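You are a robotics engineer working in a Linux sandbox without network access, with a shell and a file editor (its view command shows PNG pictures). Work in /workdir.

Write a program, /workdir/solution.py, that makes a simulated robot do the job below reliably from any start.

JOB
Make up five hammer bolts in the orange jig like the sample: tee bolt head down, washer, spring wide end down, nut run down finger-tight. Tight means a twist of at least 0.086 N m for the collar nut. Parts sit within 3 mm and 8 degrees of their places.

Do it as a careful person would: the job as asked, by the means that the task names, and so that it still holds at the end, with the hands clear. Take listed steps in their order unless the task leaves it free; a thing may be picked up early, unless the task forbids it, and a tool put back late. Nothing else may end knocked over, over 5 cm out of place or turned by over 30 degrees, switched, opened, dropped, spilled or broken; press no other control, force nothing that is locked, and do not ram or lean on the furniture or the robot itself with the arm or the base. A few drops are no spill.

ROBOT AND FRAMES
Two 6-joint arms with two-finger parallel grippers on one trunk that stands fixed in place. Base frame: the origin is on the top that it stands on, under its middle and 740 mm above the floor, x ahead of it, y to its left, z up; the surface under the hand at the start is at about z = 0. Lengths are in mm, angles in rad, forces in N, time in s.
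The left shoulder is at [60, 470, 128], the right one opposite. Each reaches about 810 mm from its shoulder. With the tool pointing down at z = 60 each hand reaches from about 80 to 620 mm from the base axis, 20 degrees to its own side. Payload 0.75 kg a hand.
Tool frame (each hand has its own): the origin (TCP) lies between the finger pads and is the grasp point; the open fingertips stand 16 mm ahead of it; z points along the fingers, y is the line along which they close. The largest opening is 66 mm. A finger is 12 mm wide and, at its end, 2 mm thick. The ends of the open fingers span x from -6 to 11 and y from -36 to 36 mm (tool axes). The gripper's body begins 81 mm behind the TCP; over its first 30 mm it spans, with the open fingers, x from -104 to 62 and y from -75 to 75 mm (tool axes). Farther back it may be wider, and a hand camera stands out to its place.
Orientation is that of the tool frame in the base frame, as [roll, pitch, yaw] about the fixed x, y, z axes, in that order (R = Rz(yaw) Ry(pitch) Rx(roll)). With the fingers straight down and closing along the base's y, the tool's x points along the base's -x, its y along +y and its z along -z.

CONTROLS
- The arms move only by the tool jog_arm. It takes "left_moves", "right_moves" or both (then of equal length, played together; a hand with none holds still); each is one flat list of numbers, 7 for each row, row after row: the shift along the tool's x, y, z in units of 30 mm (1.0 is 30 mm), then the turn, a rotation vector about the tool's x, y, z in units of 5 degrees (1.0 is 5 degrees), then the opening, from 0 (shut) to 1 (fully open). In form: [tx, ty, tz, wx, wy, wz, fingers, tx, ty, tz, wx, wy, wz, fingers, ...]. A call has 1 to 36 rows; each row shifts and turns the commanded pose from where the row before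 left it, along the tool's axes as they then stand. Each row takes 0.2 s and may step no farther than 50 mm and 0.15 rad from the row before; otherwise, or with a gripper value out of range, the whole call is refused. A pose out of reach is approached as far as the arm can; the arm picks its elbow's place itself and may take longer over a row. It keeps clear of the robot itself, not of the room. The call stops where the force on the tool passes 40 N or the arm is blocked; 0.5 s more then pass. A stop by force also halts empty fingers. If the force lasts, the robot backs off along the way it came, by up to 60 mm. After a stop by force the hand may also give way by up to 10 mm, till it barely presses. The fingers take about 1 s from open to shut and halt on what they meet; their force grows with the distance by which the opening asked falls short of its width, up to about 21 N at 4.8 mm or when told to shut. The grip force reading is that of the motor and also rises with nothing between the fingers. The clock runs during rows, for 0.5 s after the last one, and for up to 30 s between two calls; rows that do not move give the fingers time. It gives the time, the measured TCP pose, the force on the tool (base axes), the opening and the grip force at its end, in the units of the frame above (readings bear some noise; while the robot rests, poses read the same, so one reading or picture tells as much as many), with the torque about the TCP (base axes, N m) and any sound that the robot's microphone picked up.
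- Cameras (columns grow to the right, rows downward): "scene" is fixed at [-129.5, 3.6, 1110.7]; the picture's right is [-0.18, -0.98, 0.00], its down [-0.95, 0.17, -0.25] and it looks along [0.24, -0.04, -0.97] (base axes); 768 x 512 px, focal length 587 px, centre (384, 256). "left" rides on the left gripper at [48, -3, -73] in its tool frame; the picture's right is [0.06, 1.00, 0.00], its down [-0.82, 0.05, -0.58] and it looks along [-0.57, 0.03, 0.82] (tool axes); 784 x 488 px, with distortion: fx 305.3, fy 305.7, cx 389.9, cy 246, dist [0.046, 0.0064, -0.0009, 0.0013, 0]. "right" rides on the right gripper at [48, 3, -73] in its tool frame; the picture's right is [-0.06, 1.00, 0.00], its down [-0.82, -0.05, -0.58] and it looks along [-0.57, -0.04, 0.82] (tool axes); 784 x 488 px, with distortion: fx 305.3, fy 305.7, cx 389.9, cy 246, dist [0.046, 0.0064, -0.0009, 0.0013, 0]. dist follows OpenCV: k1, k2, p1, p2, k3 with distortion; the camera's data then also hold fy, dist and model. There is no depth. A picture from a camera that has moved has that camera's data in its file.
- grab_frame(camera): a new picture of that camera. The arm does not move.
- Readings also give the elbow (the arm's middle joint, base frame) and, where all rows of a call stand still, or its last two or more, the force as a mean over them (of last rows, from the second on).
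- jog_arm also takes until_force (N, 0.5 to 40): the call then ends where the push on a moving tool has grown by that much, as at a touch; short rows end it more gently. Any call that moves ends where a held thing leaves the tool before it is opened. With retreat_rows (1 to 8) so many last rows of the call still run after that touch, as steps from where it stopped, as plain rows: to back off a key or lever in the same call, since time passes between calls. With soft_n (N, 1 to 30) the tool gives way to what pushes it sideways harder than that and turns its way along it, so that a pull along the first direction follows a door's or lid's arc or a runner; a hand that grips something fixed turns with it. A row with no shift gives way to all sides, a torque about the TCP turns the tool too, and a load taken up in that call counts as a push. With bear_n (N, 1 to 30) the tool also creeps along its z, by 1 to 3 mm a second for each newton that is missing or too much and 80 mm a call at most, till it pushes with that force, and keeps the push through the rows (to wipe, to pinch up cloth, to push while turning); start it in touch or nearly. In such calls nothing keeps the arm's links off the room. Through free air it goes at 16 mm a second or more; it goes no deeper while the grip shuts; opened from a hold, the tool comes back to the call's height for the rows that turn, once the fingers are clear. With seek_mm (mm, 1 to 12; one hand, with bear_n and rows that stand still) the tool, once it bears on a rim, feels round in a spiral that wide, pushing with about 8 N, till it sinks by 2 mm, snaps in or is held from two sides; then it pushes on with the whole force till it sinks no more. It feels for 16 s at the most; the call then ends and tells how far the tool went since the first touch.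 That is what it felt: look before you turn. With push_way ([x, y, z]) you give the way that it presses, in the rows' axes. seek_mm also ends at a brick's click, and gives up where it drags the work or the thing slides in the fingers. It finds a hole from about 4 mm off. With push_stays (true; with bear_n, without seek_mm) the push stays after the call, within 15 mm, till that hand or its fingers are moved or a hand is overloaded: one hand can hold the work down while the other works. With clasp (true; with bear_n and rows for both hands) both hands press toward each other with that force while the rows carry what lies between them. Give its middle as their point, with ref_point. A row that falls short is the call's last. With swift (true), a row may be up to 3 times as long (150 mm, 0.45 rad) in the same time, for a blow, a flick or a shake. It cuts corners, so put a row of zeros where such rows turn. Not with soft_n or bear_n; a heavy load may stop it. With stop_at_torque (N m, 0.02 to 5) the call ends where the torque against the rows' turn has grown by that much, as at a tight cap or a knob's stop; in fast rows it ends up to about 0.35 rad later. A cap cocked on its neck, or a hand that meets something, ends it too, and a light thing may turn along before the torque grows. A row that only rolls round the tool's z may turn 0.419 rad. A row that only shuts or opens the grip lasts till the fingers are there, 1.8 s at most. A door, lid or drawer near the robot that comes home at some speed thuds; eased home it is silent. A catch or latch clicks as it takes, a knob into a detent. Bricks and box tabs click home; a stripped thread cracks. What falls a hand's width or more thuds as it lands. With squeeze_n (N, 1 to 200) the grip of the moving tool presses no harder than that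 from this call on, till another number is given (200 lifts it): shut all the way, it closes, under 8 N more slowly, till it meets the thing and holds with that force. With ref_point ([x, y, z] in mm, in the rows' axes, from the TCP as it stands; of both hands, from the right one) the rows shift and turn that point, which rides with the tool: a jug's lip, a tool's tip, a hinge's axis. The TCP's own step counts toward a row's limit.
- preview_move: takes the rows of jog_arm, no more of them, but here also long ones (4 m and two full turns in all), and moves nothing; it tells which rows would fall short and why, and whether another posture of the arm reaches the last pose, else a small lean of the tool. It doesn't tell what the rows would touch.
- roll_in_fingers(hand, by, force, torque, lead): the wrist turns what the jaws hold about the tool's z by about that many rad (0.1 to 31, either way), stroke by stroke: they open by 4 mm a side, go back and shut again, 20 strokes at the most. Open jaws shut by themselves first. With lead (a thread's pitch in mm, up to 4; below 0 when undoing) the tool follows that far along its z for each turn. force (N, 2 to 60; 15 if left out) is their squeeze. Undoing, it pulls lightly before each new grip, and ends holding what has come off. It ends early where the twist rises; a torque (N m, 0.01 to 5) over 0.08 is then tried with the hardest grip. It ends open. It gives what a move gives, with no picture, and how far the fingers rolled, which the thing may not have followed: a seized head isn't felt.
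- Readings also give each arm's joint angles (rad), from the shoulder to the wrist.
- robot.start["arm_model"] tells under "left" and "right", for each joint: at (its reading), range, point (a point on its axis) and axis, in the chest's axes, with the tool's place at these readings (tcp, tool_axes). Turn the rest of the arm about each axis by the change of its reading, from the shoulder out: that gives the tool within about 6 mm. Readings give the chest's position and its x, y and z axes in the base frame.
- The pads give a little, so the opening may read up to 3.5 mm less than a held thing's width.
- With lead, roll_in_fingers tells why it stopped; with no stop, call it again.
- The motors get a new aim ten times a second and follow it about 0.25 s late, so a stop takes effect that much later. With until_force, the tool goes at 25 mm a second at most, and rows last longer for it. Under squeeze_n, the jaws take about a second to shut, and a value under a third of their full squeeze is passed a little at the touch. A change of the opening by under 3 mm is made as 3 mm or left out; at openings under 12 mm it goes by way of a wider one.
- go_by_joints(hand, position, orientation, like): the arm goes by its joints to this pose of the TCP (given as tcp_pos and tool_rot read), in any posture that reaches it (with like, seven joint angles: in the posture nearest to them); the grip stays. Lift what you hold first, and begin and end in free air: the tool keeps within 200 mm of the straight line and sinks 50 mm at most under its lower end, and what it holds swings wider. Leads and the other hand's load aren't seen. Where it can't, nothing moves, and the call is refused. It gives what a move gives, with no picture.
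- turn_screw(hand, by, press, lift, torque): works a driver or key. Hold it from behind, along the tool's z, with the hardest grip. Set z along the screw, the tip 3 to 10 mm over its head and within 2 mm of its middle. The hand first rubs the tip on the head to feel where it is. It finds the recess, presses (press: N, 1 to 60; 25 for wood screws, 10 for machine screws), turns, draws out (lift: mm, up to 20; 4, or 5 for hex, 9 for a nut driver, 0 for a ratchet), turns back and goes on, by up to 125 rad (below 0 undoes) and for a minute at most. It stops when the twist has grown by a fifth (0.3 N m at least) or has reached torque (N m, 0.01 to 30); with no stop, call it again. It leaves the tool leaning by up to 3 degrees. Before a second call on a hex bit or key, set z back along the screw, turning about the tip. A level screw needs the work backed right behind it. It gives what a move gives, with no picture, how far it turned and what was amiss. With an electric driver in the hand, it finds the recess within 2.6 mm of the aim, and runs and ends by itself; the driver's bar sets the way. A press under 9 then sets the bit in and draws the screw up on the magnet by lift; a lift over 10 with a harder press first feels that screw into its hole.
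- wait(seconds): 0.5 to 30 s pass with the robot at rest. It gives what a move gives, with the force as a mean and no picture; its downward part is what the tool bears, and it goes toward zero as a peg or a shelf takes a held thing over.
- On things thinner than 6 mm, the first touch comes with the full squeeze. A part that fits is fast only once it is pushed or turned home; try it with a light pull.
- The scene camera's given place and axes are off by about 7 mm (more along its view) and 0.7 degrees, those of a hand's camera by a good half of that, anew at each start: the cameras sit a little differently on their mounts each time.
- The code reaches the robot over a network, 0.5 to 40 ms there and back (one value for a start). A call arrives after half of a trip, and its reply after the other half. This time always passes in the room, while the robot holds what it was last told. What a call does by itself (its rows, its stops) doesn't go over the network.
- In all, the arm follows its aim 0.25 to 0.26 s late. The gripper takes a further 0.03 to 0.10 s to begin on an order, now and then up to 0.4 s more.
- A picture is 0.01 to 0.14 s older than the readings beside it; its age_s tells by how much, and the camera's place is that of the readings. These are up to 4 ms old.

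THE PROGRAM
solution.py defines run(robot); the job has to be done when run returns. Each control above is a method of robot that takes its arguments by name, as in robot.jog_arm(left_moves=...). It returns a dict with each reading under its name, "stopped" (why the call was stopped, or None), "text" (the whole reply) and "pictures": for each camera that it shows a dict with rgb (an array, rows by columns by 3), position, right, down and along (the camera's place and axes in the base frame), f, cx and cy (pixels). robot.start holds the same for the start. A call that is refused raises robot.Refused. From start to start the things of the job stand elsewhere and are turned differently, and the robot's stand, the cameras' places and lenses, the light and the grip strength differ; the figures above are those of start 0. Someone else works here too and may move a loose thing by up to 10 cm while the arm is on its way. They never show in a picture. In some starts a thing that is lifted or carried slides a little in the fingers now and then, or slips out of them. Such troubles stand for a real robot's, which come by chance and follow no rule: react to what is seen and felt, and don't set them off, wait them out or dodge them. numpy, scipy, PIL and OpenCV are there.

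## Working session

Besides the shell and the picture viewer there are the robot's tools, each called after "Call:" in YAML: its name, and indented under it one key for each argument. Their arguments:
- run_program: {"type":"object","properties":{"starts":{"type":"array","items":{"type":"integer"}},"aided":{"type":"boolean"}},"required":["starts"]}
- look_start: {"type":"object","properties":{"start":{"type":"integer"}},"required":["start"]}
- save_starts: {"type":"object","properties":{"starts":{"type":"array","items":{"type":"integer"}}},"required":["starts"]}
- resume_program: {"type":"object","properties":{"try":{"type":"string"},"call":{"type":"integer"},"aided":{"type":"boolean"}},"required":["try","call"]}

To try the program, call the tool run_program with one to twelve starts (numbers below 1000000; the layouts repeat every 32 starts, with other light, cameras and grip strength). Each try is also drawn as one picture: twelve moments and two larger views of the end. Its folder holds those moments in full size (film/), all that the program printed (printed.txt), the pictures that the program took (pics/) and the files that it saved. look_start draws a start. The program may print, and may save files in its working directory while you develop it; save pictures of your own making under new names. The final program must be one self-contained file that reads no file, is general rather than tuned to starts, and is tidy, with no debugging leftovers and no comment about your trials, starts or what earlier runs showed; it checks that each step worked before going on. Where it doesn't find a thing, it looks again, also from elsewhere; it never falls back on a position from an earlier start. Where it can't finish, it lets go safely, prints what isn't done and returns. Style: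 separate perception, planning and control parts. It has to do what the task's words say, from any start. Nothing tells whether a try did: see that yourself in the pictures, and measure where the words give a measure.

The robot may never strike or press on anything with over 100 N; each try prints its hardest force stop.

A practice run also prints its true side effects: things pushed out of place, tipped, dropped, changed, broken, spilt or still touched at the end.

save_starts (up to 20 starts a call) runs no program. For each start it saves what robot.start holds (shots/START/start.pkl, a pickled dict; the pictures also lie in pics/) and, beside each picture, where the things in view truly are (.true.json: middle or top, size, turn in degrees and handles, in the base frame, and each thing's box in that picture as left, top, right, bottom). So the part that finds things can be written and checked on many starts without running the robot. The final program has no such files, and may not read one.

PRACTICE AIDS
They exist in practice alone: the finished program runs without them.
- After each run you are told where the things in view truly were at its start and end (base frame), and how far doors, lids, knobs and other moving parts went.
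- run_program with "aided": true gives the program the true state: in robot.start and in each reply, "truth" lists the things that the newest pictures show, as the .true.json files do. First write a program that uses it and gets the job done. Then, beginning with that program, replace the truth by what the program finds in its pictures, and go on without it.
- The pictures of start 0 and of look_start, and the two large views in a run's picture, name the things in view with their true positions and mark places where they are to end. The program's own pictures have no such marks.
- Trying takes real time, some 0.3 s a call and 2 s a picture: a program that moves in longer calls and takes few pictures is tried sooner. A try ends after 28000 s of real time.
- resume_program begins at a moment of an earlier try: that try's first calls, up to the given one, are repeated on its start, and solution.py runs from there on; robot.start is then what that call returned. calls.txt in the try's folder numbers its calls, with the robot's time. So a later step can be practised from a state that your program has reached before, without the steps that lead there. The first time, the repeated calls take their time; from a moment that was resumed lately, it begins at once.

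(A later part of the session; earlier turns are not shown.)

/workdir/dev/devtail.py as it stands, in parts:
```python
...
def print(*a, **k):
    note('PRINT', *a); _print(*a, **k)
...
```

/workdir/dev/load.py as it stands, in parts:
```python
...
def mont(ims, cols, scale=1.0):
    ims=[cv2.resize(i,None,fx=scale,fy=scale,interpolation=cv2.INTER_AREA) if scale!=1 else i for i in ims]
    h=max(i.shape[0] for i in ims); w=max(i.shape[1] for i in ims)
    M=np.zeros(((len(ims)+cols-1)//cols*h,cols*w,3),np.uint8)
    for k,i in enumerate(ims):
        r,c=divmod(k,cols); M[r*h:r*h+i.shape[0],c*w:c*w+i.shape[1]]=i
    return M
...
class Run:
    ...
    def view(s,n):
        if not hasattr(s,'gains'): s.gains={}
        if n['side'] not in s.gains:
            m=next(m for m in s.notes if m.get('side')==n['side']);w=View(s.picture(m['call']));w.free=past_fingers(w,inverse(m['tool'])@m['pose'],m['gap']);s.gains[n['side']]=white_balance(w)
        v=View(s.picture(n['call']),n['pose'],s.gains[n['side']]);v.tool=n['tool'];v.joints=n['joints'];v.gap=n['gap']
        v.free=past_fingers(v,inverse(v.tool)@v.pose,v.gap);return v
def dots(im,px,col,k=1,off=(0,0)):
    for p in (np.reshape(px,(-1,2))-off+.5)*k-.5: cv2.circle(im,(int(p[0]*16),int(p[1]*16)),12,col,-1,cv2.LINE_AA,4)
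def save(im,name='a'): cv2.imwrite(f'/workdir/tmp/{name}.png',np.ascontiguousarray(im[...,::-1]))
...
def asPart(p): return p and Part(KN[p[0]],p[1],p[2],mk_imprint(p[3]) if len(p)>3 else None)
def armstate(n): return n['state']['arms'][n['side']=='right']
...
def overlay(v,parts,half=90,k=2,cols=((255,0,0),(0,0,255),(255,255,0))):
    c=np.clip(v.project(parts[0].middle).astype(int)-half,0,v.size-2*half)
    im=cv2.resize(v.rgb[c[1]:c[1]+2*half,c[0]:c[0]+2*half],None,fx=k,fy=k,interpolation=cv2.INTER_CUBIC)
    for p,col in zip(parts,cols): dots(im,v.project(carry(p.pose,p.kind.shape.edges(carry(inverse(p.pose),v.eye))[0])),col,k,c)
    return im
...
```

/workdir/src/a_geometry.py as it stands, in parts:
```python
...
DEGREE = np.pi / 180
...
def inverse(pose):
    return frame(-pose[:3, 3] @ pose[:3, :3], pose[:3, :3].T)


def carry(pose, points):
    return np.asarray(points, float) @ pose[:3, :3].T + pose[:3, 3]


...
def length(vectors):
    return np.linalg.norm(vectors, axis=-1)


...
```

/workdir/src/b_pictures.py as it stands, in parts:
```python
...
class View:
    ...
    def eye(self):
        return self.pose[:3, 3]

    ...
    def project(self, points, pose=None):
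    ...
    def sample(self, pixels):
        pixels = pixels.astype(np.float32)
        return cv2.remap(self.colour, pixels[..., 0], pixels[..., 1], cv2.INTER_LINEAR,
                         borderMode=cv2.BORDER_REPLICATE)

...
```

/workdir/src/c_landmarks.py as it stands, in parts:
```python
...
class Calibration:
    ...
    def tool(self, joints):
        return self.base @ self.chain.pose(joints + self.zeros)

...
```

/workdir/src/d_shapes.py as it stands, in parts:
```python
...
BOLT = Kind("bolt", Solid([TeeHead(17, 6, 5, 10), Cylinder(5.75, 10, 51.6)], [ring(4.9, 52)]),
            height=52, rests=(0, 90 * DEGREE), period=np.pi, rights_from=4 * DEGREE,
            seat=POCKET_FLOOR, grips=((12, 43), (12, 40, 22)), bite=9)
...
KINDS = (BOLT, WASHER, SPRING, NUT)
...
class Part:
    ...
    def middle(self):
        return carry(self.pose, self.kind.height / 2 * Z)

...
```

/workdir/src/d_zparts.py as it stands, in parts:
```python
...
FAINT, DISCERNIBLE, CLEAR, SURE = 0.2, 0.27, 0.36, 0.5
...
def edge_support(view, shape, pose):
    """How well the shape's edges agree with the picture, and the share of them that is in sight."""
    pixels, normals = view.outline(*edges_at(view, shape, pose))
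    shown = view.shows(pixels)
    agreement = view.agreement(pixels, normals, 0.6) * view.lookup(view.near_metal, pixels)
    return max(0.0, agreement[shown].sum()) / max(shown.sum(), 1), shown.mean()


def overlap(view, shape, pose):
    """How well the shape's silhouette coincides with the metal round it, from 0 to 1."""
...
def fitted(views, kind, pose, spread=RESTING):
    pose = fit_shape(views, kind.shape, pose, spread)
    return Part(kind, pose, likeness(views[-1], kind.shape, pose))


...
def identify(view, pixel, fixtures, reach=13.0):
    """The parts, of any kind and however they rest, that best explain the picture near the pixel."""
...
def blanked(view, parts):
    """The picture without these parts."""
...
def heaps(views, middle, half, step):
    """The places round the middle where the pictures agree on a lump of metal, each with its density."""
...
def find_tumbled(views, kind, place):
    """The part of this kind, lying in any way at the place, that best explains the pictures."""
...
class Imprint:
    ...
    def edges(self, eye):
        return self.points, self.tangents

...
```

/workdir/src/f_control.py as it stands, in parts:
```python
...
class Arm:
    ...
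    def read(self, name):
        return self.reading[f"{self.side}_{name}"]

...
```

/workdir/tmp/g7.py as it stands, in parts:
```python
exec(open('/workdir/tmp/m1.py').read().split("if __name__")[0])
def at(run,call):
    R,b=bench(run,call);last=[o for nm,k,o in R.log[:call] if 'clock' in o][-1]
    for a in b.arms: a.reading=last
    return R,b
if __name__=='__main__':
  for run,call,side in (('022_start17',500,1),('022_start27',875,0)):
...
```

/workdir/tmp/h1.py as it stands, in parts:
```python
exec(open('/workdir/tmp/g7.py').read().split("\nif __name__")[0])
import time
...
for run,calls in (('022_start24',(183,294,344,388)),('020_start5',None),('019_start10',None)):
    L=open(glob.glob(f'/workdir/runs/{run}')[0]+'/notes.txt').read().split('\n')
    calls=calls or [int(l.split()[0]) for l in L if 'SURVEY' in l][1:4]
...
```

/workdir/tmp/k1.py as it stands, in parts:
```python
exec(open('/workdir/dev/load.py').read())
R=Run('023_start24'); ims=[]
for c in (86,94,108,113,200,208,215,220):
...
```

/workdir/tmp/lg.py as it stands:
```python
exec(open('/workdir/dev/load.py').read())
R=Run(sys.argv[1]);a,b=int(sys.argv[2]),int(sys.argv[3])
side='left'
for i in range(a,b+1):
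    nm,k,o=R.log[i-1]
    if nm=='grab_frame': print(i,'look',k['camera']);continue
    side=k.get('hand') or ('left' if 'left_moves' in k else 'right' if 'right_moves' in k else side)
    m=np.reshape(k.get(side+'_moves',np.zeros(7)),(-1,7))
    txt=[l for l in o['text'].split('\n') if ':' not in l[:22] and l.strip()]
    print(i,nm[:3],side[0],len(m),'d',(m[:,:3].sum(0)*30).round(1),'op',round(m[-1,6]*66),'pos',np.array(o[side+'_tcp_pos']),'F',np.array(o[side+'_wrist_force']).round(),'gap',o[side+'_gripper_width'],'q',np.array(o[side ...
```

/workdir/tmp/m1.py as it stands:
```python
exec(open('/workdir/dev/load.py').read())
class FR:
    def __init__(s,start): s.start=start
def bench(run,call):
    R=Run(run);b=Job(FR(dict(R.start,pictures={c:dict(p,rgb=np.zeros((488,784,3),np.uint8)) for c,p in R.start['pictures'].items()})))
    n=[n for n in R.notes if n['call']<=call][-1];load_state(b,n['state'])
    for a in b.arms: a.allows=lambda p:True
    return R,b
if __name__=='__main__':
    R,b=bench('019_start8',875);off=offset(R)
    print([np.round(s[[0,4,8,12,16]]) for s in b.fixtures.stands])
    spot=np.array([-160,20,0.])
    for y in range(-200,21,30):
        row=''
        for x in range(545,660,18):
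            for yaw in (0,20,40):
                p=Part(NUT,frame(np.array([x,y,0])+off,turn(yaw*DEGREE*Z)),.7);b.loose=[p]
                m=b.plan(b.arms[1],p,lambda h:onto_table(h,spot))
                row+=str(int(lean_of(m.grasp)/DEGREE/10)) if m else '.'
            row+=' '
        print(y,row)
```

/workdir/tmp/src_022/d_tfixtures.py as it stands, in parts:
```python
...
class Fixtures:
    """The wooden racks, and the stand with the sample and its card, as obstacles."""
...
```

View /workdir/tmp/a.png

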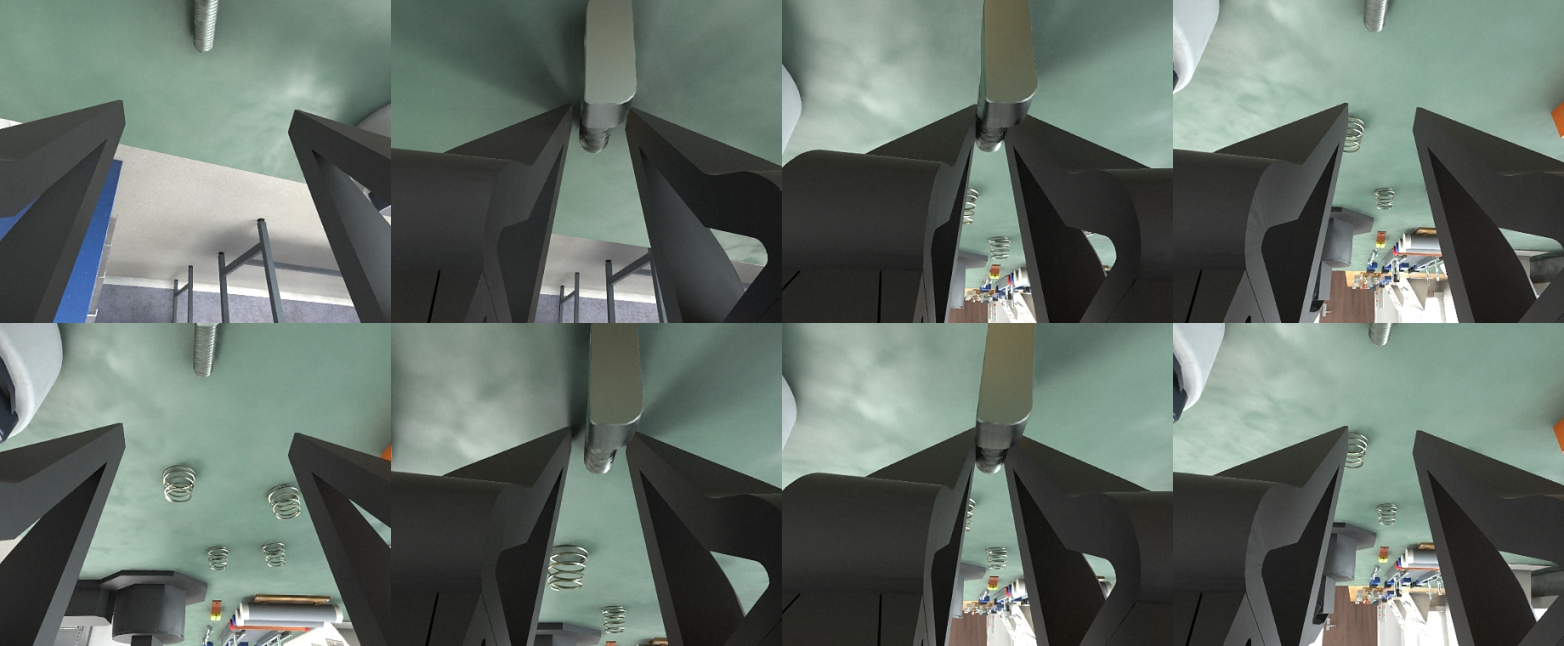

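```bash
cd /workdir && cat tmp/g7.py | head -30; cat > tmp/k2.py <<'E'
exec(open('/workdir/tmp/g7.py').read().split("\nif __name__")[0])
import time
def studies(R):
    out=[]
    for l in open(R.dir+'/notes.txt'):
        w=l.split()
        if w[1]=='STUDY':
            c=int(w[0]); place=np.array([float(x.strip('[]')) for x in w[2:5]])
            ns=[n for n in R.notes if n['call']<=c and n['tag']=='study'][-int(w[5]):]
            out.append((c,place,ns))
    return out
if __name__=='__main__':
  ims=[]
  for name,calls in (('023_start24',(12,129,234,372)),('024_start5',(12,30,103,288)),('025_start10',(12,))):
    R=Run(name)
    for c,place,ns in studies(R):
        if c not in calls: continue
        job=at(R,c) if 0 else None
        st=ns[-1]['state']; others=[asPart(p) for s in st['stacks'] for p in s]+[p for p in map(asPart,st['loose']) if p.score>CLEAR]
        views=[blanked(R.view(n),others) for n in ns]
        found=[(d-length(s-place)/200,tuple(s)) for s,d in heaps(views,place,(70,70),2)]
        spot=np.array(max(found)[1]); t=time.time()
        parts=[find_tumbled(views,k,spot) for k in KINDS]
        print(name,c,spot,round(time.time()-t))
        for p in parts: print('   ',p.kind.name,round(p.score,2),round(p.tilt/DEGREE),'edges',np.array([edge_support(v,p.kind.shape,p.pose)[0] for v in views]),'overlap',np.array([overlap(v,p.kind.shape,p.pose) for v in views]),round(p.floor,1))
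        if c in (129,103):
            b=max(parts,key=lambda p:p.score)
            ims+=[overlay(v,[b],half=70,k=2) for v in views]
            for v in views:
                w=copy.copy(v); w.rgb=np.uint8(np.dstack([v.metal]*3)*255); ims.append(overlay(w,[b],half=70,k=2))
  save(mont(ims,4))
E
python3 tmp/k2.py
```

```text
exec(open('/workdir/tmp/m1.py').read().split("if __name__")[0])
def at(run,call):
    R,b=bench(run,call);last=[o for nm,k,o in R.log[:call] if 'clock' in o][-1]
    for a in b.arms: a.reading=last
    return R,b
if __name__=='__main__':
  for run,call,side in (('022_start17',500,1),('022_start27',875,0)):
    R,b=at(run,call);a=b.arms[side];sp=b.space(a);balls=hand_balls(66 if side else 12)
    print(run,a.pose[:3,3],heading_of(a.pose),lean_of(a.pose),a.joints,'clear',sp.clearance(a.pose,balls),'elbow',elbow_room(a.chain,a.joints),'joints_at',joints_at(a.model,a.pose,WRIST_REACH))
    for h in TRAVEL_HEIGHTS:
        r=sp.raised(a.pose,h);print(h,r is not None and (r[:3,3].round(),round(sp.clearance(r,balls),1)))
023_start24 12 [-263.45  117.72   19.29] 24
    bolt 0.43 105 edges [0.25 0.14 0.5  0.36] overlap [0.78 0.17 0.67 0.58] 2.4
    washer 0.22 72 edges [0.08 0.02 0.08 0.42] overlap [0.3  0.01 0.28 0.55] -2.8
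    spring 0.15 119 edges [0.   0.   0.09 0.34] overlap [0.28 0.13 0.31 0.36] 3.4
    nut 0.34 94 edges [0.34 0.14 0.42 0.11] overlap [0.51 0.45 0.6  0.48] 13.0
023_start24 129 [-180.38  -78.98   17.77] 26
    bolt 0.33 106 edges [0.29 0.36 0.29 0.19] overlap [0.5  0.44 0.56 0.81] 0.4
    washer 0.25 65 edges [0.36 0.21 0.   0.  ] overlap [0.47 0.47 0.19 0.23] -1.6
    spring 0.15 102 edges [0.19 0.2  0.05 0.05] overlap [0.3  0.36 0.29 0.24] 1.3
    nut 0.22 122 edges [0.31 0.15 0.   0.08] overlap [0.47 0.46 0.34 0.34] 6.3
023_start24 234 [-178.79  -76.7    17.43] 28
    bolt 0.35 107 edges [0.27 0.23 0.27 0.23] overlap [0.52 0.47 0.59 0.8 ] 0.8
    washer 0.27 67 edges [0.33 0.24 0.   0.  ] overlap [0.5  0.51 0.22 0.24] -3.2
    spring 0.13 103 edges [0.17 0.18 0.07 0.08] overlap [0.29 0.33 0.28 0.25] -1.4
    nut 0.24 68 edges [0.   0.02 0.48 0.14] overlap [0.18 0.33 0.51 0.35] 11.0
023_start24 372 [ 40.98 353.32  23.27] 26
    bolt 0.25 30 edges [0.26 0.2  0.45 0.  ] overlap [0.16 0.34 0.58 0.  ] 5.0
    washer 0.39 9 edges [0.71 0.86 0.94 0.  ] overlap [0.69 0.88 0.83 0.  ] 13.0
    spring 0.25 36 edges [0.64 0.45 0.17 0.  ] overlap [0.77 0.75 0.6  0.  ] 0.3
    nut 0.36 142 edges [0.4  0.89 0.48 0.  ] overlap [0.52 0.8  0.59 0.  ] 1.2
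024_start5 12 [60.84 38.95 13.9 ] 24
    bolt 0.53 91 edges [0.55 0.5  0.5  0.54] overlap [0.73 0.71 0.7  0.72] -1.9
    washer 0.26 86 edges [0.06 0.22 0.13 0.51] overlap [0.24 0.47 0.31 0.42] 3.4
    spring 0.15 69 edges [0.05 0.11 0.2  0.21] overlap [0.27 0.26 0.32 0.33] 2.0
    nut 0.27 110 edges [0.   0.13 0.   0.43] overlap [0.53 0.53 0.56 0.54] 3.6
024_start5 30 [-95.54 366.43  20.91] 23
    bolt 0.7 1 edges [0.68 0.58 0.67 0.65] overlap [0.86 0.9  0.74 0.71] 6.9
    washer 0.3 65 edges [0.1  0.47 0.29 0.25] overlap [0.43 0.59 0.24 0.38] -3.4
    spring 0.19 48 edges [0.16 0.01 0.22 0.28] overlap [0.36 0.3  0.4  0.35] 2.0
    nut 0.29 80 edges [0.27 0.33 0.19 0.19] overlap [0.48 0.56 0.45 0.54] 11.2
024_start5 103 [60.88 38.66 12.92] 22
    bolt 0.54 95 edges [0.25 0.31 0.65 0.39] overlap [0.7  0.7  0.77 0.74] -3.8
    washer 0.21 85 edges [0.07 0.11 0.15 0.49] overlap [0.32 0.44 0.3  0.4 ] -2.9
    spring 0.12 103 edges [0.19 0.11 0.07 0.21] overlap [0.22 0.32 0.27 0.31] 1.2
    nut 0.26 110 edges [0.29 0.1  0.18 0.11] overlap [0.48 0.45 0.63 0.6 ] 2.2
024_start5 288 [-122.79   16.08   14.12] 24
    bolt 0.61 92 edges [0.53 0.39 0.34 0.58] overlap [0.78 0.69 0.7  0.85] -1.0
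    washer 0.23 57 edges [0.17 0.47 0.17 0.11] overlap [0.42 0.38 0.49 0.35] 1.8
    spring 0.15 101 edges [0.1  0.09 0.13 0.1 ] overlap [0.44 0.4  0.45 0.38] -2.8
    nut 0.27 107 edges [0.16 0.06 0.26 0.18] overlap [0.65 0.48 0.56 0.54] 2.6
025_start10 12 [ 90.25 337.84  18.33] 24
    bolt 0.26 21 edges [0.32 0.12 0.22 0.21] overlap [0.58 0.43 0.39 0.22] -1.2
    washer 0.8 42 edges [0.82 0.89 0.72 0.42] overlap [0.85 0.88 0.81 0.39] 4.8
    spring 0.35 6 edges [0.24 0.37 0.34 0.1 ] overlap [0.54 0.58 0.6  0.22] 5.3
    nut 0.41 161 edges [0.47 0.39 0.45 0.15] overlap [0.62 0.41 0.58 0.3 ] 12.5
```

View /workdir/tmp/a.png

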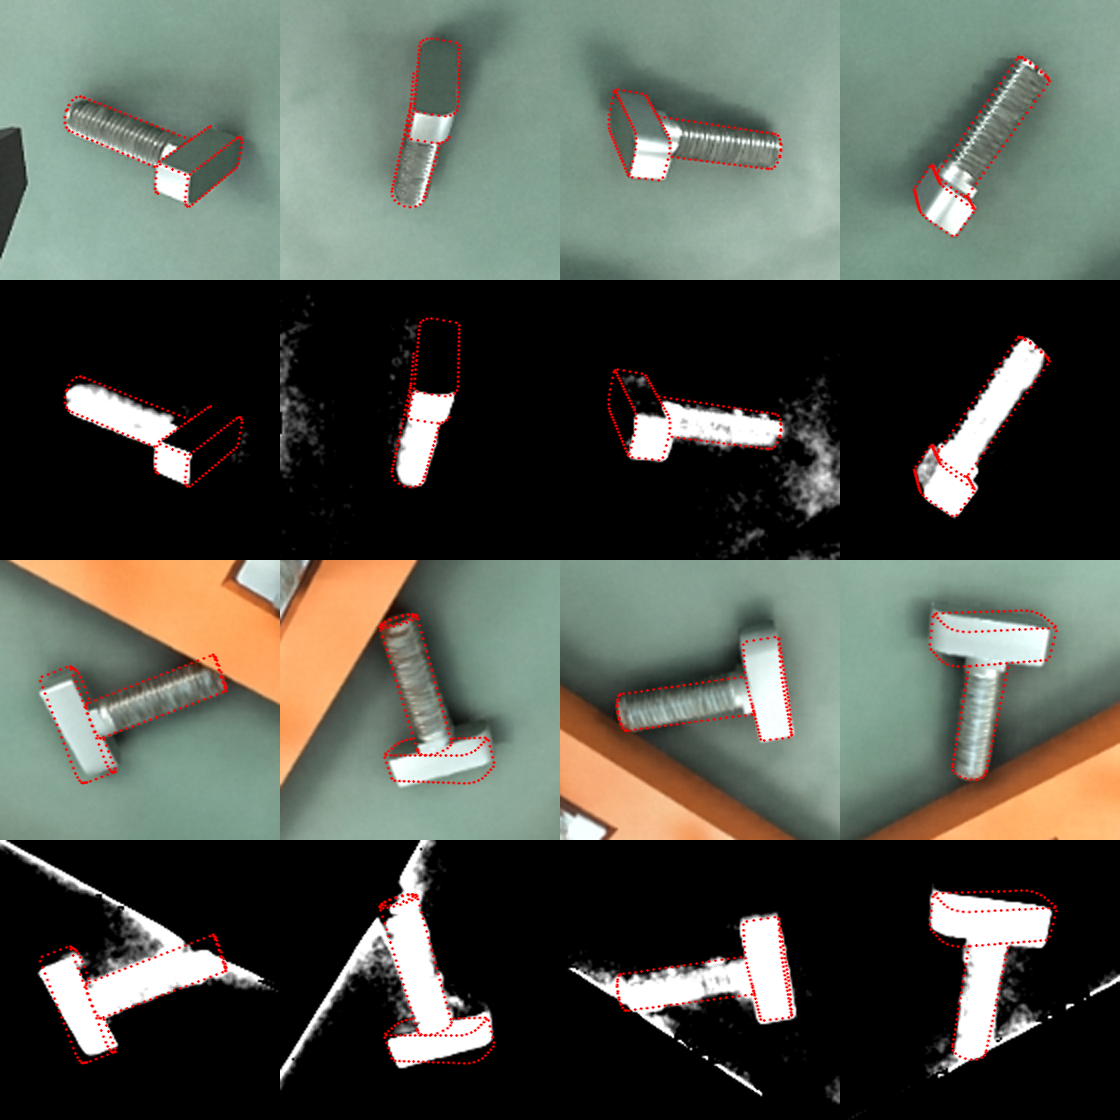

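```bash
cd /workdir && cat > tmp/k3.py <<'E'
exec(open('/workdir/tmp/g7.py').read().split("\nif __name__")[0])
R=Run('024_start5'); ims=[]
n=[n for n in R.notes if n['call']==17][0]; v=R.view(n); ims.append(v.rgb)
st=n['state']; p=min(map(asPart,st['loose']),key=lambda p:length(p.middle-[-94.6,364.5,32]))
f=Fixtures(*st['fixtures'])
print([(q.kind.name,round(q.score,2),q.middle.round()) for q in identify(v,v.project(p.middle),f)], fitted([v],BOLT,p.pose).score)
R=Run('025_start10')
for c in (3,): 
    n=[n for n in R.notes if n['tag']=='study'][1]; v=R.view(n); ims.append(v.rgb)
R=Run('022_start24')
# ortho view of racks
ns=[n for n in R.notes if n['call']<=114 and n['side']=='left'][-6:]
f=Fixtures(*[n for n in R.notes if n['call']>114][0]['state']['fixtures'])
for r in f.racks: print(r[[0,4,8,12,16]])
g=np.stack(np.meshgrid(np.arange(-150,160,.8),np.arange(200,440,.8),[26.0],indexing='ij'),-1)[:,:,0]
for n in ns:
    v=R.view(n)
    if -120<v.eye[0]<140:
        im=v.sample(v.project(g)).clip(0,255).astype(np.uint8)[::-1,::-1]; ims.append(np.ascontiguousarray(im))
save(np.vstack([mont(ims[:2],2),cv2.copyMakeBorder(mont(ims[2:],5),0,0,0,1568-5*300,0)]))
E
python3 tmp/k3.py
```

```text
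[('bolt', np.float64(0.28), array([-96., 355.,  32.])), ('bolt', np.float64(0.28), array([-96., 356.,  32.])), ('nut', np.float64(0.25), array([-92., 371.,  17.])), ('nut', np.float64(0.21), array([-96., 370.,  12.])), ('nut', np.float64(0.24), array([-89., 372.,  17.])), ('bolt', np.float64(0.2), array([-95., 371.,  12.])), ('nut', np.float64(0.17), array([-90., 363.,  12.]))] 0.37593251538589245
[ 104. -568.   40.  600.   26.]
[  -8.  400.  120. -216.   26.]
[ 128.  396.  -16. -216.   26.]
```

View /workdir/tmp/a.png

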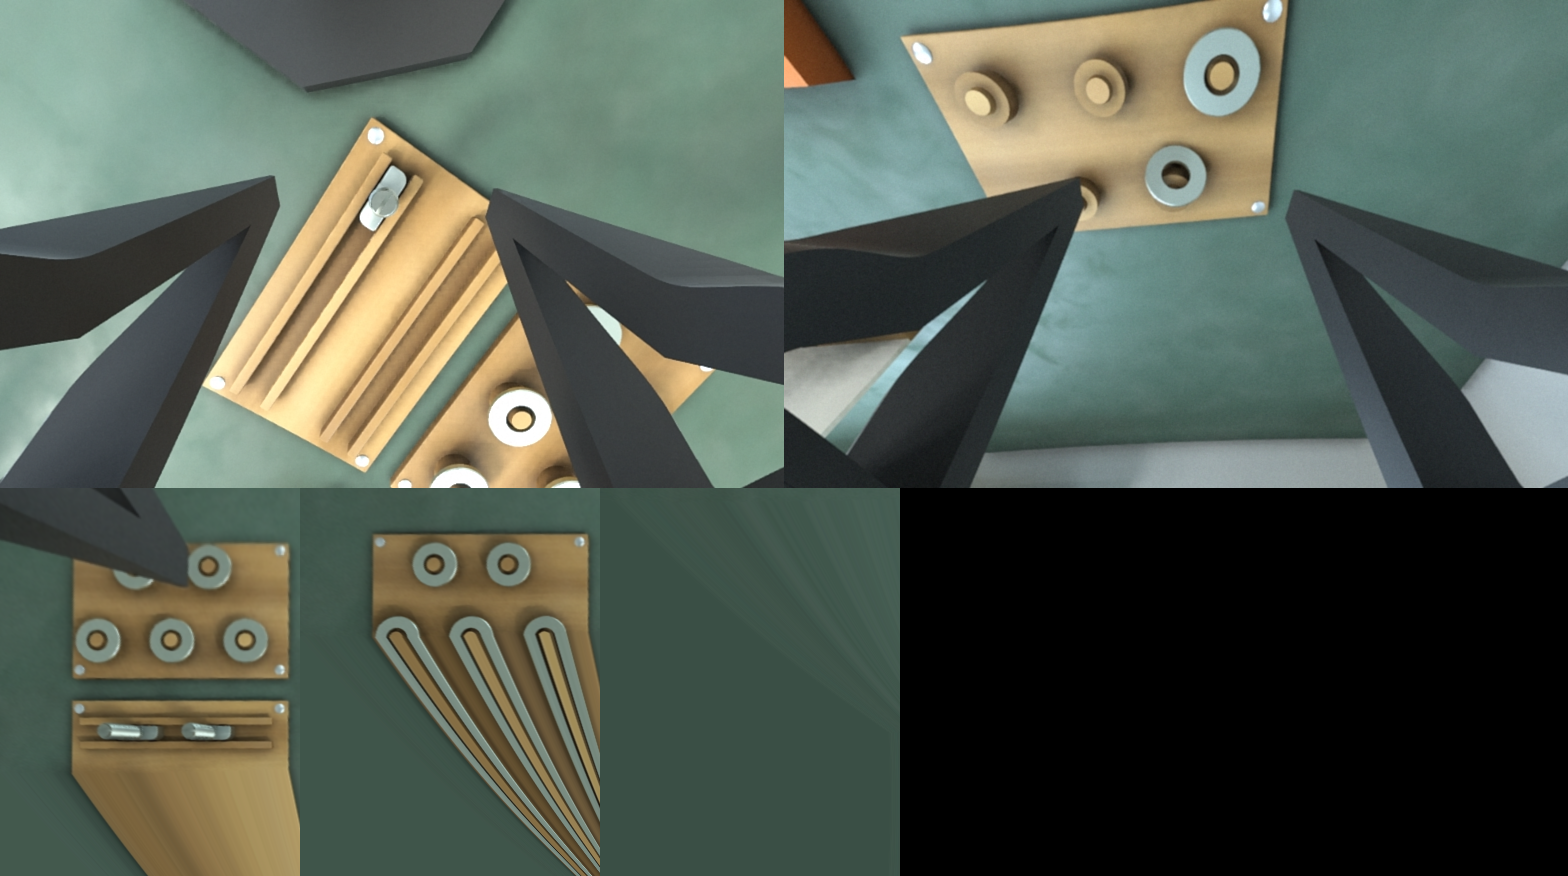

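```bash
cd /workdir && grep -B6 -A6 "Setback" runs/022_start18/notes.txt | cut -c1-150; grep -B12 -A4 "Setback" runs/022_start20/notes.txt | cut -c1-150
```

```text
197 held 0.55 [0.0 -0.2 0.6 0.3 0.1 -0.1]
200 entry [-0.1 0.2 -1.5]
205 down [-1.0 -1.2 -2.4]
207 seated 0.53 [-0.3 -0.6 13.9]
209 RELAY bolt left [-94.6 365.6 32.0] [-117.9 20.8 49.3] 25.00
212 loose nut 0.30 [3.2 3.4 -15.2] 5.90 110.05
212 PRINT Setback: a bolt is not where it was seen.
251 SURVEY w0.84 w0.82 w0.76 w0.75 n0.72 n0.72 n0.72 w0.71 n0.69 n0.64 s0.61 s0.57 s0.56 s0.54 s0.52 b0.50 b0.47 b0.42 b0.40 b0.29 b0.23 b0.21 b0.20 s
252 RELAY bolt left [-94.6 366.0 31.9] [-117.7 20.9 49.1] 25.00
257 loose bolt 0.75 [0.0 -1.0 -0.2] 5.40 0.77
262 low 0.64 [-0.0 -0.4 -0.6] [-0.3 -0.2 0.6]
268 held 0.46 [-0.7 0.1 0.8 -0.2 0.0 0.6]
273 loose bolt 0.80 [-0.7 0.5 1.7] -0.21 0.80
--
993 low 0.42 [-0.4 -0.3 0.1] [0.2 -0.5 0.2]
998 held 0.60 [0.3 -0.1 -0.1 -0.7 -0.3 1.1]
1002 entry [0.1 0.3 1.4]
1003 !! stopped in row 2 (right hand): the force on the tool changed by as much as was asked; the commanded pose now lies on the row's line, as far al
1003 down [0.3 0.1 38.1] stopped in row 2 (right hand): the force on the tool changed by as much as was asked; the commanded pose now lies on the row'
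1005 held 0.60 [0.5 -0.2 -0.7 0.2 0.2 -0.0]
1018 PRINT Setback: the spring does not come over its place.
1023 held 0.57 [0.0 0.0 0.0 0.1 0.0 0.1]
1028 loose spring 0.61 [-0.0 0.6 -1.2] -0.32 1.26
1033 stacked 0.45 0.66 0.00 0.04 4.19
1033 STACK 4 2 2
1033 DIRECT spring right [-159.8 -46.3 12.0] 4 16.00
1039 loose spring 0.62 [-0.5 -1.5 -0.2] -0.63 1.53
139 DIRECT bolt left [-94.5 365.0 32.1] 3 8.00
142 loose bolt 0.61 [-1.4 -0.1 -0.1] 5.54 1.63
146 low 0.58 [0.3 0.0 -0.6] [0.2 0.1 0.4]
153 held 0.47 [-0.4 -0.7 1.0 -0.2 0.0 1.6]
156 entry [0.1 -0.2 1.1]
157 down [-1.1 -1.0 8.6]
160 held 0.52 [0.9 -0.2 -0.9 0.1 0.6 0.9]
161 entry [-0.5 -0.2 -0.8]
162 down [-0.2 -0.4 8.3]
165 held 0.47 [-0.7 -0.0 0.4 0.1 -0.7 -0.6]
168 entry [0.0 -0.3 0.2]
169 down [0.1 -0.7 8.0]
170 PRINT Setback: the bolt does not go down.
175 held 0.35 [-0.4 0.2 0.3 -0.2 -0.2 -0.8]
180 loose bolt 0.67 [0.5 -1.2 0.6] -0.49 0.59
183 stacked 0.11 0.07 0.03 0.05 8.23
183 STACK 3 0 0
--
996 step 1.91 0.00 0.00
997 step 1.95 0.20 0.00
999 step 1.97 0.29 0.00
1002 nut 0.54 [-0.1 0.2 0.3] 0.00 0.58 3.17
1003 RELAY nut right [277.9 -133.4 7.0] [-180.0 19.9 20.0] 25.00
1006 loose nut 0.82 [-1.3 -0.6 -0.3] 0.10 0.43
1013 low 0.56 [0.2 -0.6 0.9] [0.3 0.3 0.1]
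1020 held 0.52 [-4.0 -0.1 0.8 0.3 1.6 4.2]
1025 loose nut 0.81 [0.3 0.7 -0.8] -0.10 0.85
1025 DIRECT nut left [-178.6 26.5 6.6] 4 0.00
1030 loose nut 0.78 [0.1 0.5 -0.4] -0.45 0.74
1038 low 0.00 [-0.3 1.7 -0.0] [-0.5 -0.1 -0.3]
1038 PRINT Setback: the nut has gone from between the fingers.
1078 SURVEY n0.77 n0.61 w0.37 b0.27 b0.27 s0.32/98 n0.26 b0.25 b0.24 n0.27/111 b0.22 n0.25/110 b0.21 n0.24/180 n0.23/116 n0.22/110 n0.21/110 n0.20/103
1078 DIRECT nut left [-154.3 -39.8 7.2] 4 0.00
1084 loose nut 0.77 [-0.3 -0.4 -1.1] -0.54 0.66
1086 low 0.68 [0.0 -0.1 0.2] [0.2 -0.5 -0.0]
```

```bash
cd /workdir && python3 tmp/lg.py 022_start18 997 1019 q t| cut -c1-250; python3 tmp/lg.py 022_start20 152 170 | cut -c1-200; cat > tmp/k4.py <<'E'
exec(open('/workdir/dev/load.py').read())
ims=[]
for name,cs in (('022_start18',(212,257,998)),('022_start20',(146,153,160,165,175))):
    R=Run(name)
    for c in cs:
        n=[n for n in R.notes if n['call']==c][0]; v=R.view(n); 
        h=armstate(n)['held']; im=v.rgb.copy()
        if h:
            p=asPart(h); p=p.at(v.tool@p.pose); dots(im,v.project(carry(p.pose,p.kind.shape.edges(carry(inverse(p.pose),v.eye))[0])),(255,0,0))
        ims.append(im[0:380,160:620])
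save(mont(ims,4,0.85))
E
python3 tmp/k4.py
```

```text
997 jog r 35 d [-357.2  217.4   67.9] op 0 pos [267.9  97.5  92.2] F [ 5. 15.  3.] gap 29.4 q [ 1.24  0.82  0.77 -0.05  1.33  0.21]  right joints allow a turn about the tool's z of: [2.793, -3.142]
998 look right
999 jog r 4 d [1.7 0.3 7.8] op 0 pos [268.3  98.   85.8] F [ -4. -13.  -4.] gap 29.4 q [ 1.25  0.88  0.66 -0.08  1.42  0.22]  right joints allow a turn about the tool's z of: [2.793, -3.142]
1000 jog r 3 d [ 0.1  0.3 -0.1] op 0 pos [267.8  98.4  86.5] F [ -4. -11.  -5.] gap 29.4 q [ 1.25  0.88  0.66 -0.08  1.42  0.22]  right joints allow a turn about the tool's z of: [2.793, -3.142]
1001 jog r 3 d [0.1 0.1 0.1] op 0 pos [267.2  98.5  85.6] F [ -3. -12.  -6.] gap 29.4 q [ 1.25  0.88  0.66 -0.08  1.42  0.22]  right joints allow a turn about the tool's z of: [2.793, -3.142]
1002 jog r 3 d [-0.2 -0.1 -0.1] op 0 pos [267.8  99.4  87.5] F [-3. -8. -4.] gap 29.4 q [ 1.25  0.88  0.66 -0.08  1.42  0.22]  right joints allow a turn about the tool's z of: [2.793, -3.142]
1003 jog r 11 d [ 8.3  0.8 37.8] op 0 pos [268.1  99.3  83.3] F [2. 5. 1.] gap 29.4 q [ 1.25  0.88  0.68 -0.08  1.4   0.22] stopped in row 2 (right hand): the force on the tool changed right joints allow a turn about the tool's z of: [2.793, -3.142] 
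1004 jog r 5 d [ -3.7  -0.6 -19.7] op 0 pos [266.9  98.3  90.5] F [-3. -7. -6.] gap 29.4 q [ 1.25  0.88  0.65 -0.09  1.44  0.22]  right joints allow a turn about the tool's z of: [2.793, -3.142]
1005 look right
1006 jog r 3 d [ 3.7  0.6 17.8] op 0 pos [267.9  99.7  79.2] F [ 6. 20.  2.] gap 29.4 q [ 1.25  0.86  0.72 -0.08  1.36  0.23]  right joints allow a turn about the tool's z of: [2.793, -3.142]
1007 jog r 3 d [0.6 0.  0.8] op 0 pos [267.7  99.3  81.3] F [ -4. -15.  -5.] gap 29.4 q [ 1.25  0.86  0.71 -0.08  1.37  0.23]  right joints allow a turn about the tool's z of: [2.793, -3.142]
1008 jog r 3 d [ 0.6 -0.1  0.8] op 0 pos [268.2  99.8  81.3] F [ 4. 14.  2.] gap 29.4 q [ 1.25  0.87  0.7  -0.08  1.37  0.22]  right joints allow a turn about the tool's z of: [2.793, -3.142]
1009 jog r 3 d [0.4 0.1 0.8] op 0 pos [267.5  99.4  81.4] F [ -6. -17.  -5.] gap 29.4 q [ 1.25  0.87  0.7  -0.08  1.38  0.22]  right joints allow a turn about the tool's z of: [2.793, -3.142]
1010 jog r 3 d [-0.1  0.   0.6] op 0 pos [268.3  99.8  79.4] F [ -5. -16.  -5.] gap 29.4 q [ 1.25  0.87  0.7  -0.08  1.38  0.22]  right joints allow a turn about the tool's z of: [2.793, -3.142]
1011 jog r 3 d [-0.3  0.2 -0.3] op 0 pos [268.4 101.7  79.7] F [2. 6. 1.] gap 29.4 q [ 1.25  0.88  0.68 -0.08  1.39  0.22]  right joints allow a turn about the tool's z of: [2.793, -3.142]
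1012 jog r 3 d [-0.3 -0.1 -1.7] op 0 pos [268.2 101.4  79.4] F [4. 9. 0.] gap 29.4 q [ 1.25  0.88  0.69 -0.08  1.38  0.22]  right joints allow a turn about the tool's z of: [2.793, -3.142]
1013 jog r 3 d [ 0.3 -0.2 -0.4] op 0 pos [267.7 101.6  82.1] F [ 6. 16.  3.] gap 29.4 q [ 1.25  0.87  0.69 -0.08  1.38  0.22]  right joints allow a turn about the tool's z of: [2.793, -3.142]
1014 jog r 3 d [ 0.4 -0.3  0.5] op 0 pos [268.2 100.7  79.4] F [ 6. 17.  3.] gap 29.4 q [ 1.25  0.88  0.7  -0.08  1.38  0.22]  right joints allow a turn about the tool's z of: [2.793, -3.142]
1015 jog r 3 d [ 0.4 -0.   0.5] op 0 pos [267.8 100.3  79. ] F [-3. -7. -4.] gap 29.4 q [ 1.25  0.88  0.7  -0.08  1.38  0.22]  right joints allow a turn about the tool's z of: [2.793, -3.142]
1016 jog r 3 d [ 0.4 -0.1  0.4] op 0 pos [268.6 101.   78.6] F [ 5. 16.  3.] gap 29.4 q [ 1.25  0.88  0.7  -0.08  1.37  0.22]  right joints allow a turn about the tool's z of: [2.793, -3.142]
1017 jog r 3 d [0.4 0.  0.4] op 0 pos [267.9 100.2  77. ] F [ 6. 17.  4.] gap 29.4 q [ 1.25  0.88  0.7  -0.08  1.37  0.22]  right joints allow a turn about the tool's z of: [2.793, -3.142]
1018 jog r 3 d [ 0.4 -0.1  0.5] op 0 pos [267.5  99.5  77.9] F [ -3. -12.  -4.] gap 29.4 q [ 1.25  0.88  0.7  -0.08  1.38  0.22]  right joints allow a turn about the tool's z of: [2.793, -3.142]
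1019 jog r 5 d [ -1.4  -0.1 -12. ] op 0 pos [267.1 100.1  91.6] F [ -6. -16.  -4.] gap 29.4 q [ 1.25  0.88  0.64 -0.08  1.43  0.21]  right joints allow a turn about the tool's z of: [2.793, -3.142]
152 jog l 6 d [-6.   1.1 38. ] op 0 pos [311.4  42.9  88.1] F [  7. -11.   1.] gap 10.1 q  
153 look left
154 jog l 4 d [-1.1 -0.2  8.4] op 0 pos [311.3  43.6  82. ] F [-2.  1. -2.] gap 10.1 q  
155 jog l 3 d [-0.3 -0.   0.1] op 0 pos [312.2  42.9  83.6] F [ 3. -6.  2.] gap 10.1 q  
156 jog l 3 d [-0.1 -0.2  0.6] op 0 pos [311.9  42.1  82.9] F [-0.  1. -1.] gap 10.1 q  
157 jog l 5 d [-1.3 -0.2 11.8] op 0 pos [310.6  41.3  76.2] F [-1.  2.  2.] gap 10.1 q  
158 jog l 9 d [  5.8   0.2 -59.6] op 0 pos [311.6  41.  127.7] F [ 2. -4.  0.] gap 10.1 q  
159 jog l 6 d [-4.3  0.6 38.6] op 0 pos [310.4  43.   90.2] F [ 1. -2. -1.] gap 10.1 q  
160 look left
161 jog l 4 d [-1.4  0.2 10.4] op 0 pos [311.4  42.1  79.9] F [-2.  3. -2.] gap 10.1 q  
162 jog l 5 d [-1.1 -0.1 11.2] op 0 pos [311.7  41.8  74.9] F [-1.  0.  6.] gap 10.1 q  
163 jog l 9 d [  5.1   1.1 -59.7] op 0 pos [311.5  43.2 127.4] F [ 1. -2. -0.] gap 10.1 q  
164 jog l 6 d [-4.4 -0.5 38.9] op 0 pos [310.8  43.   88.4] F [-2.  3. -1.] gap 10.1 q  
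165 look left
166 jog l 3 d [-1.1 -0.   8.9] op 0 pos [312.8  41.8  80.2] F [ 5. -9.  2.] gap 10.1 q  
167 jog l 3 d [ 0.4 -0.2 -0.3] op 0 pos [311.3  42.8  79.8] F [ 1. -4. -2.] gap 10.1 q  
168 jog l 3 d [ 0.1  0.1 -0.4] op 0 pos [312.   42.   81.3] F [ 4. -8.  2.] gap 10.1 q  
169 jog l 5 d [-1.2 -0.2 11.5] op 0 pos [312.1  41.5  75.1] F [ 1. -1.  4.] gap 10.1 q  
170 jog l 9 d [  5.6   1.2 -59.8] op 0 pos [312.4  42.  127.4] F [-0. -1. -1.] gap 10.1 q  
```

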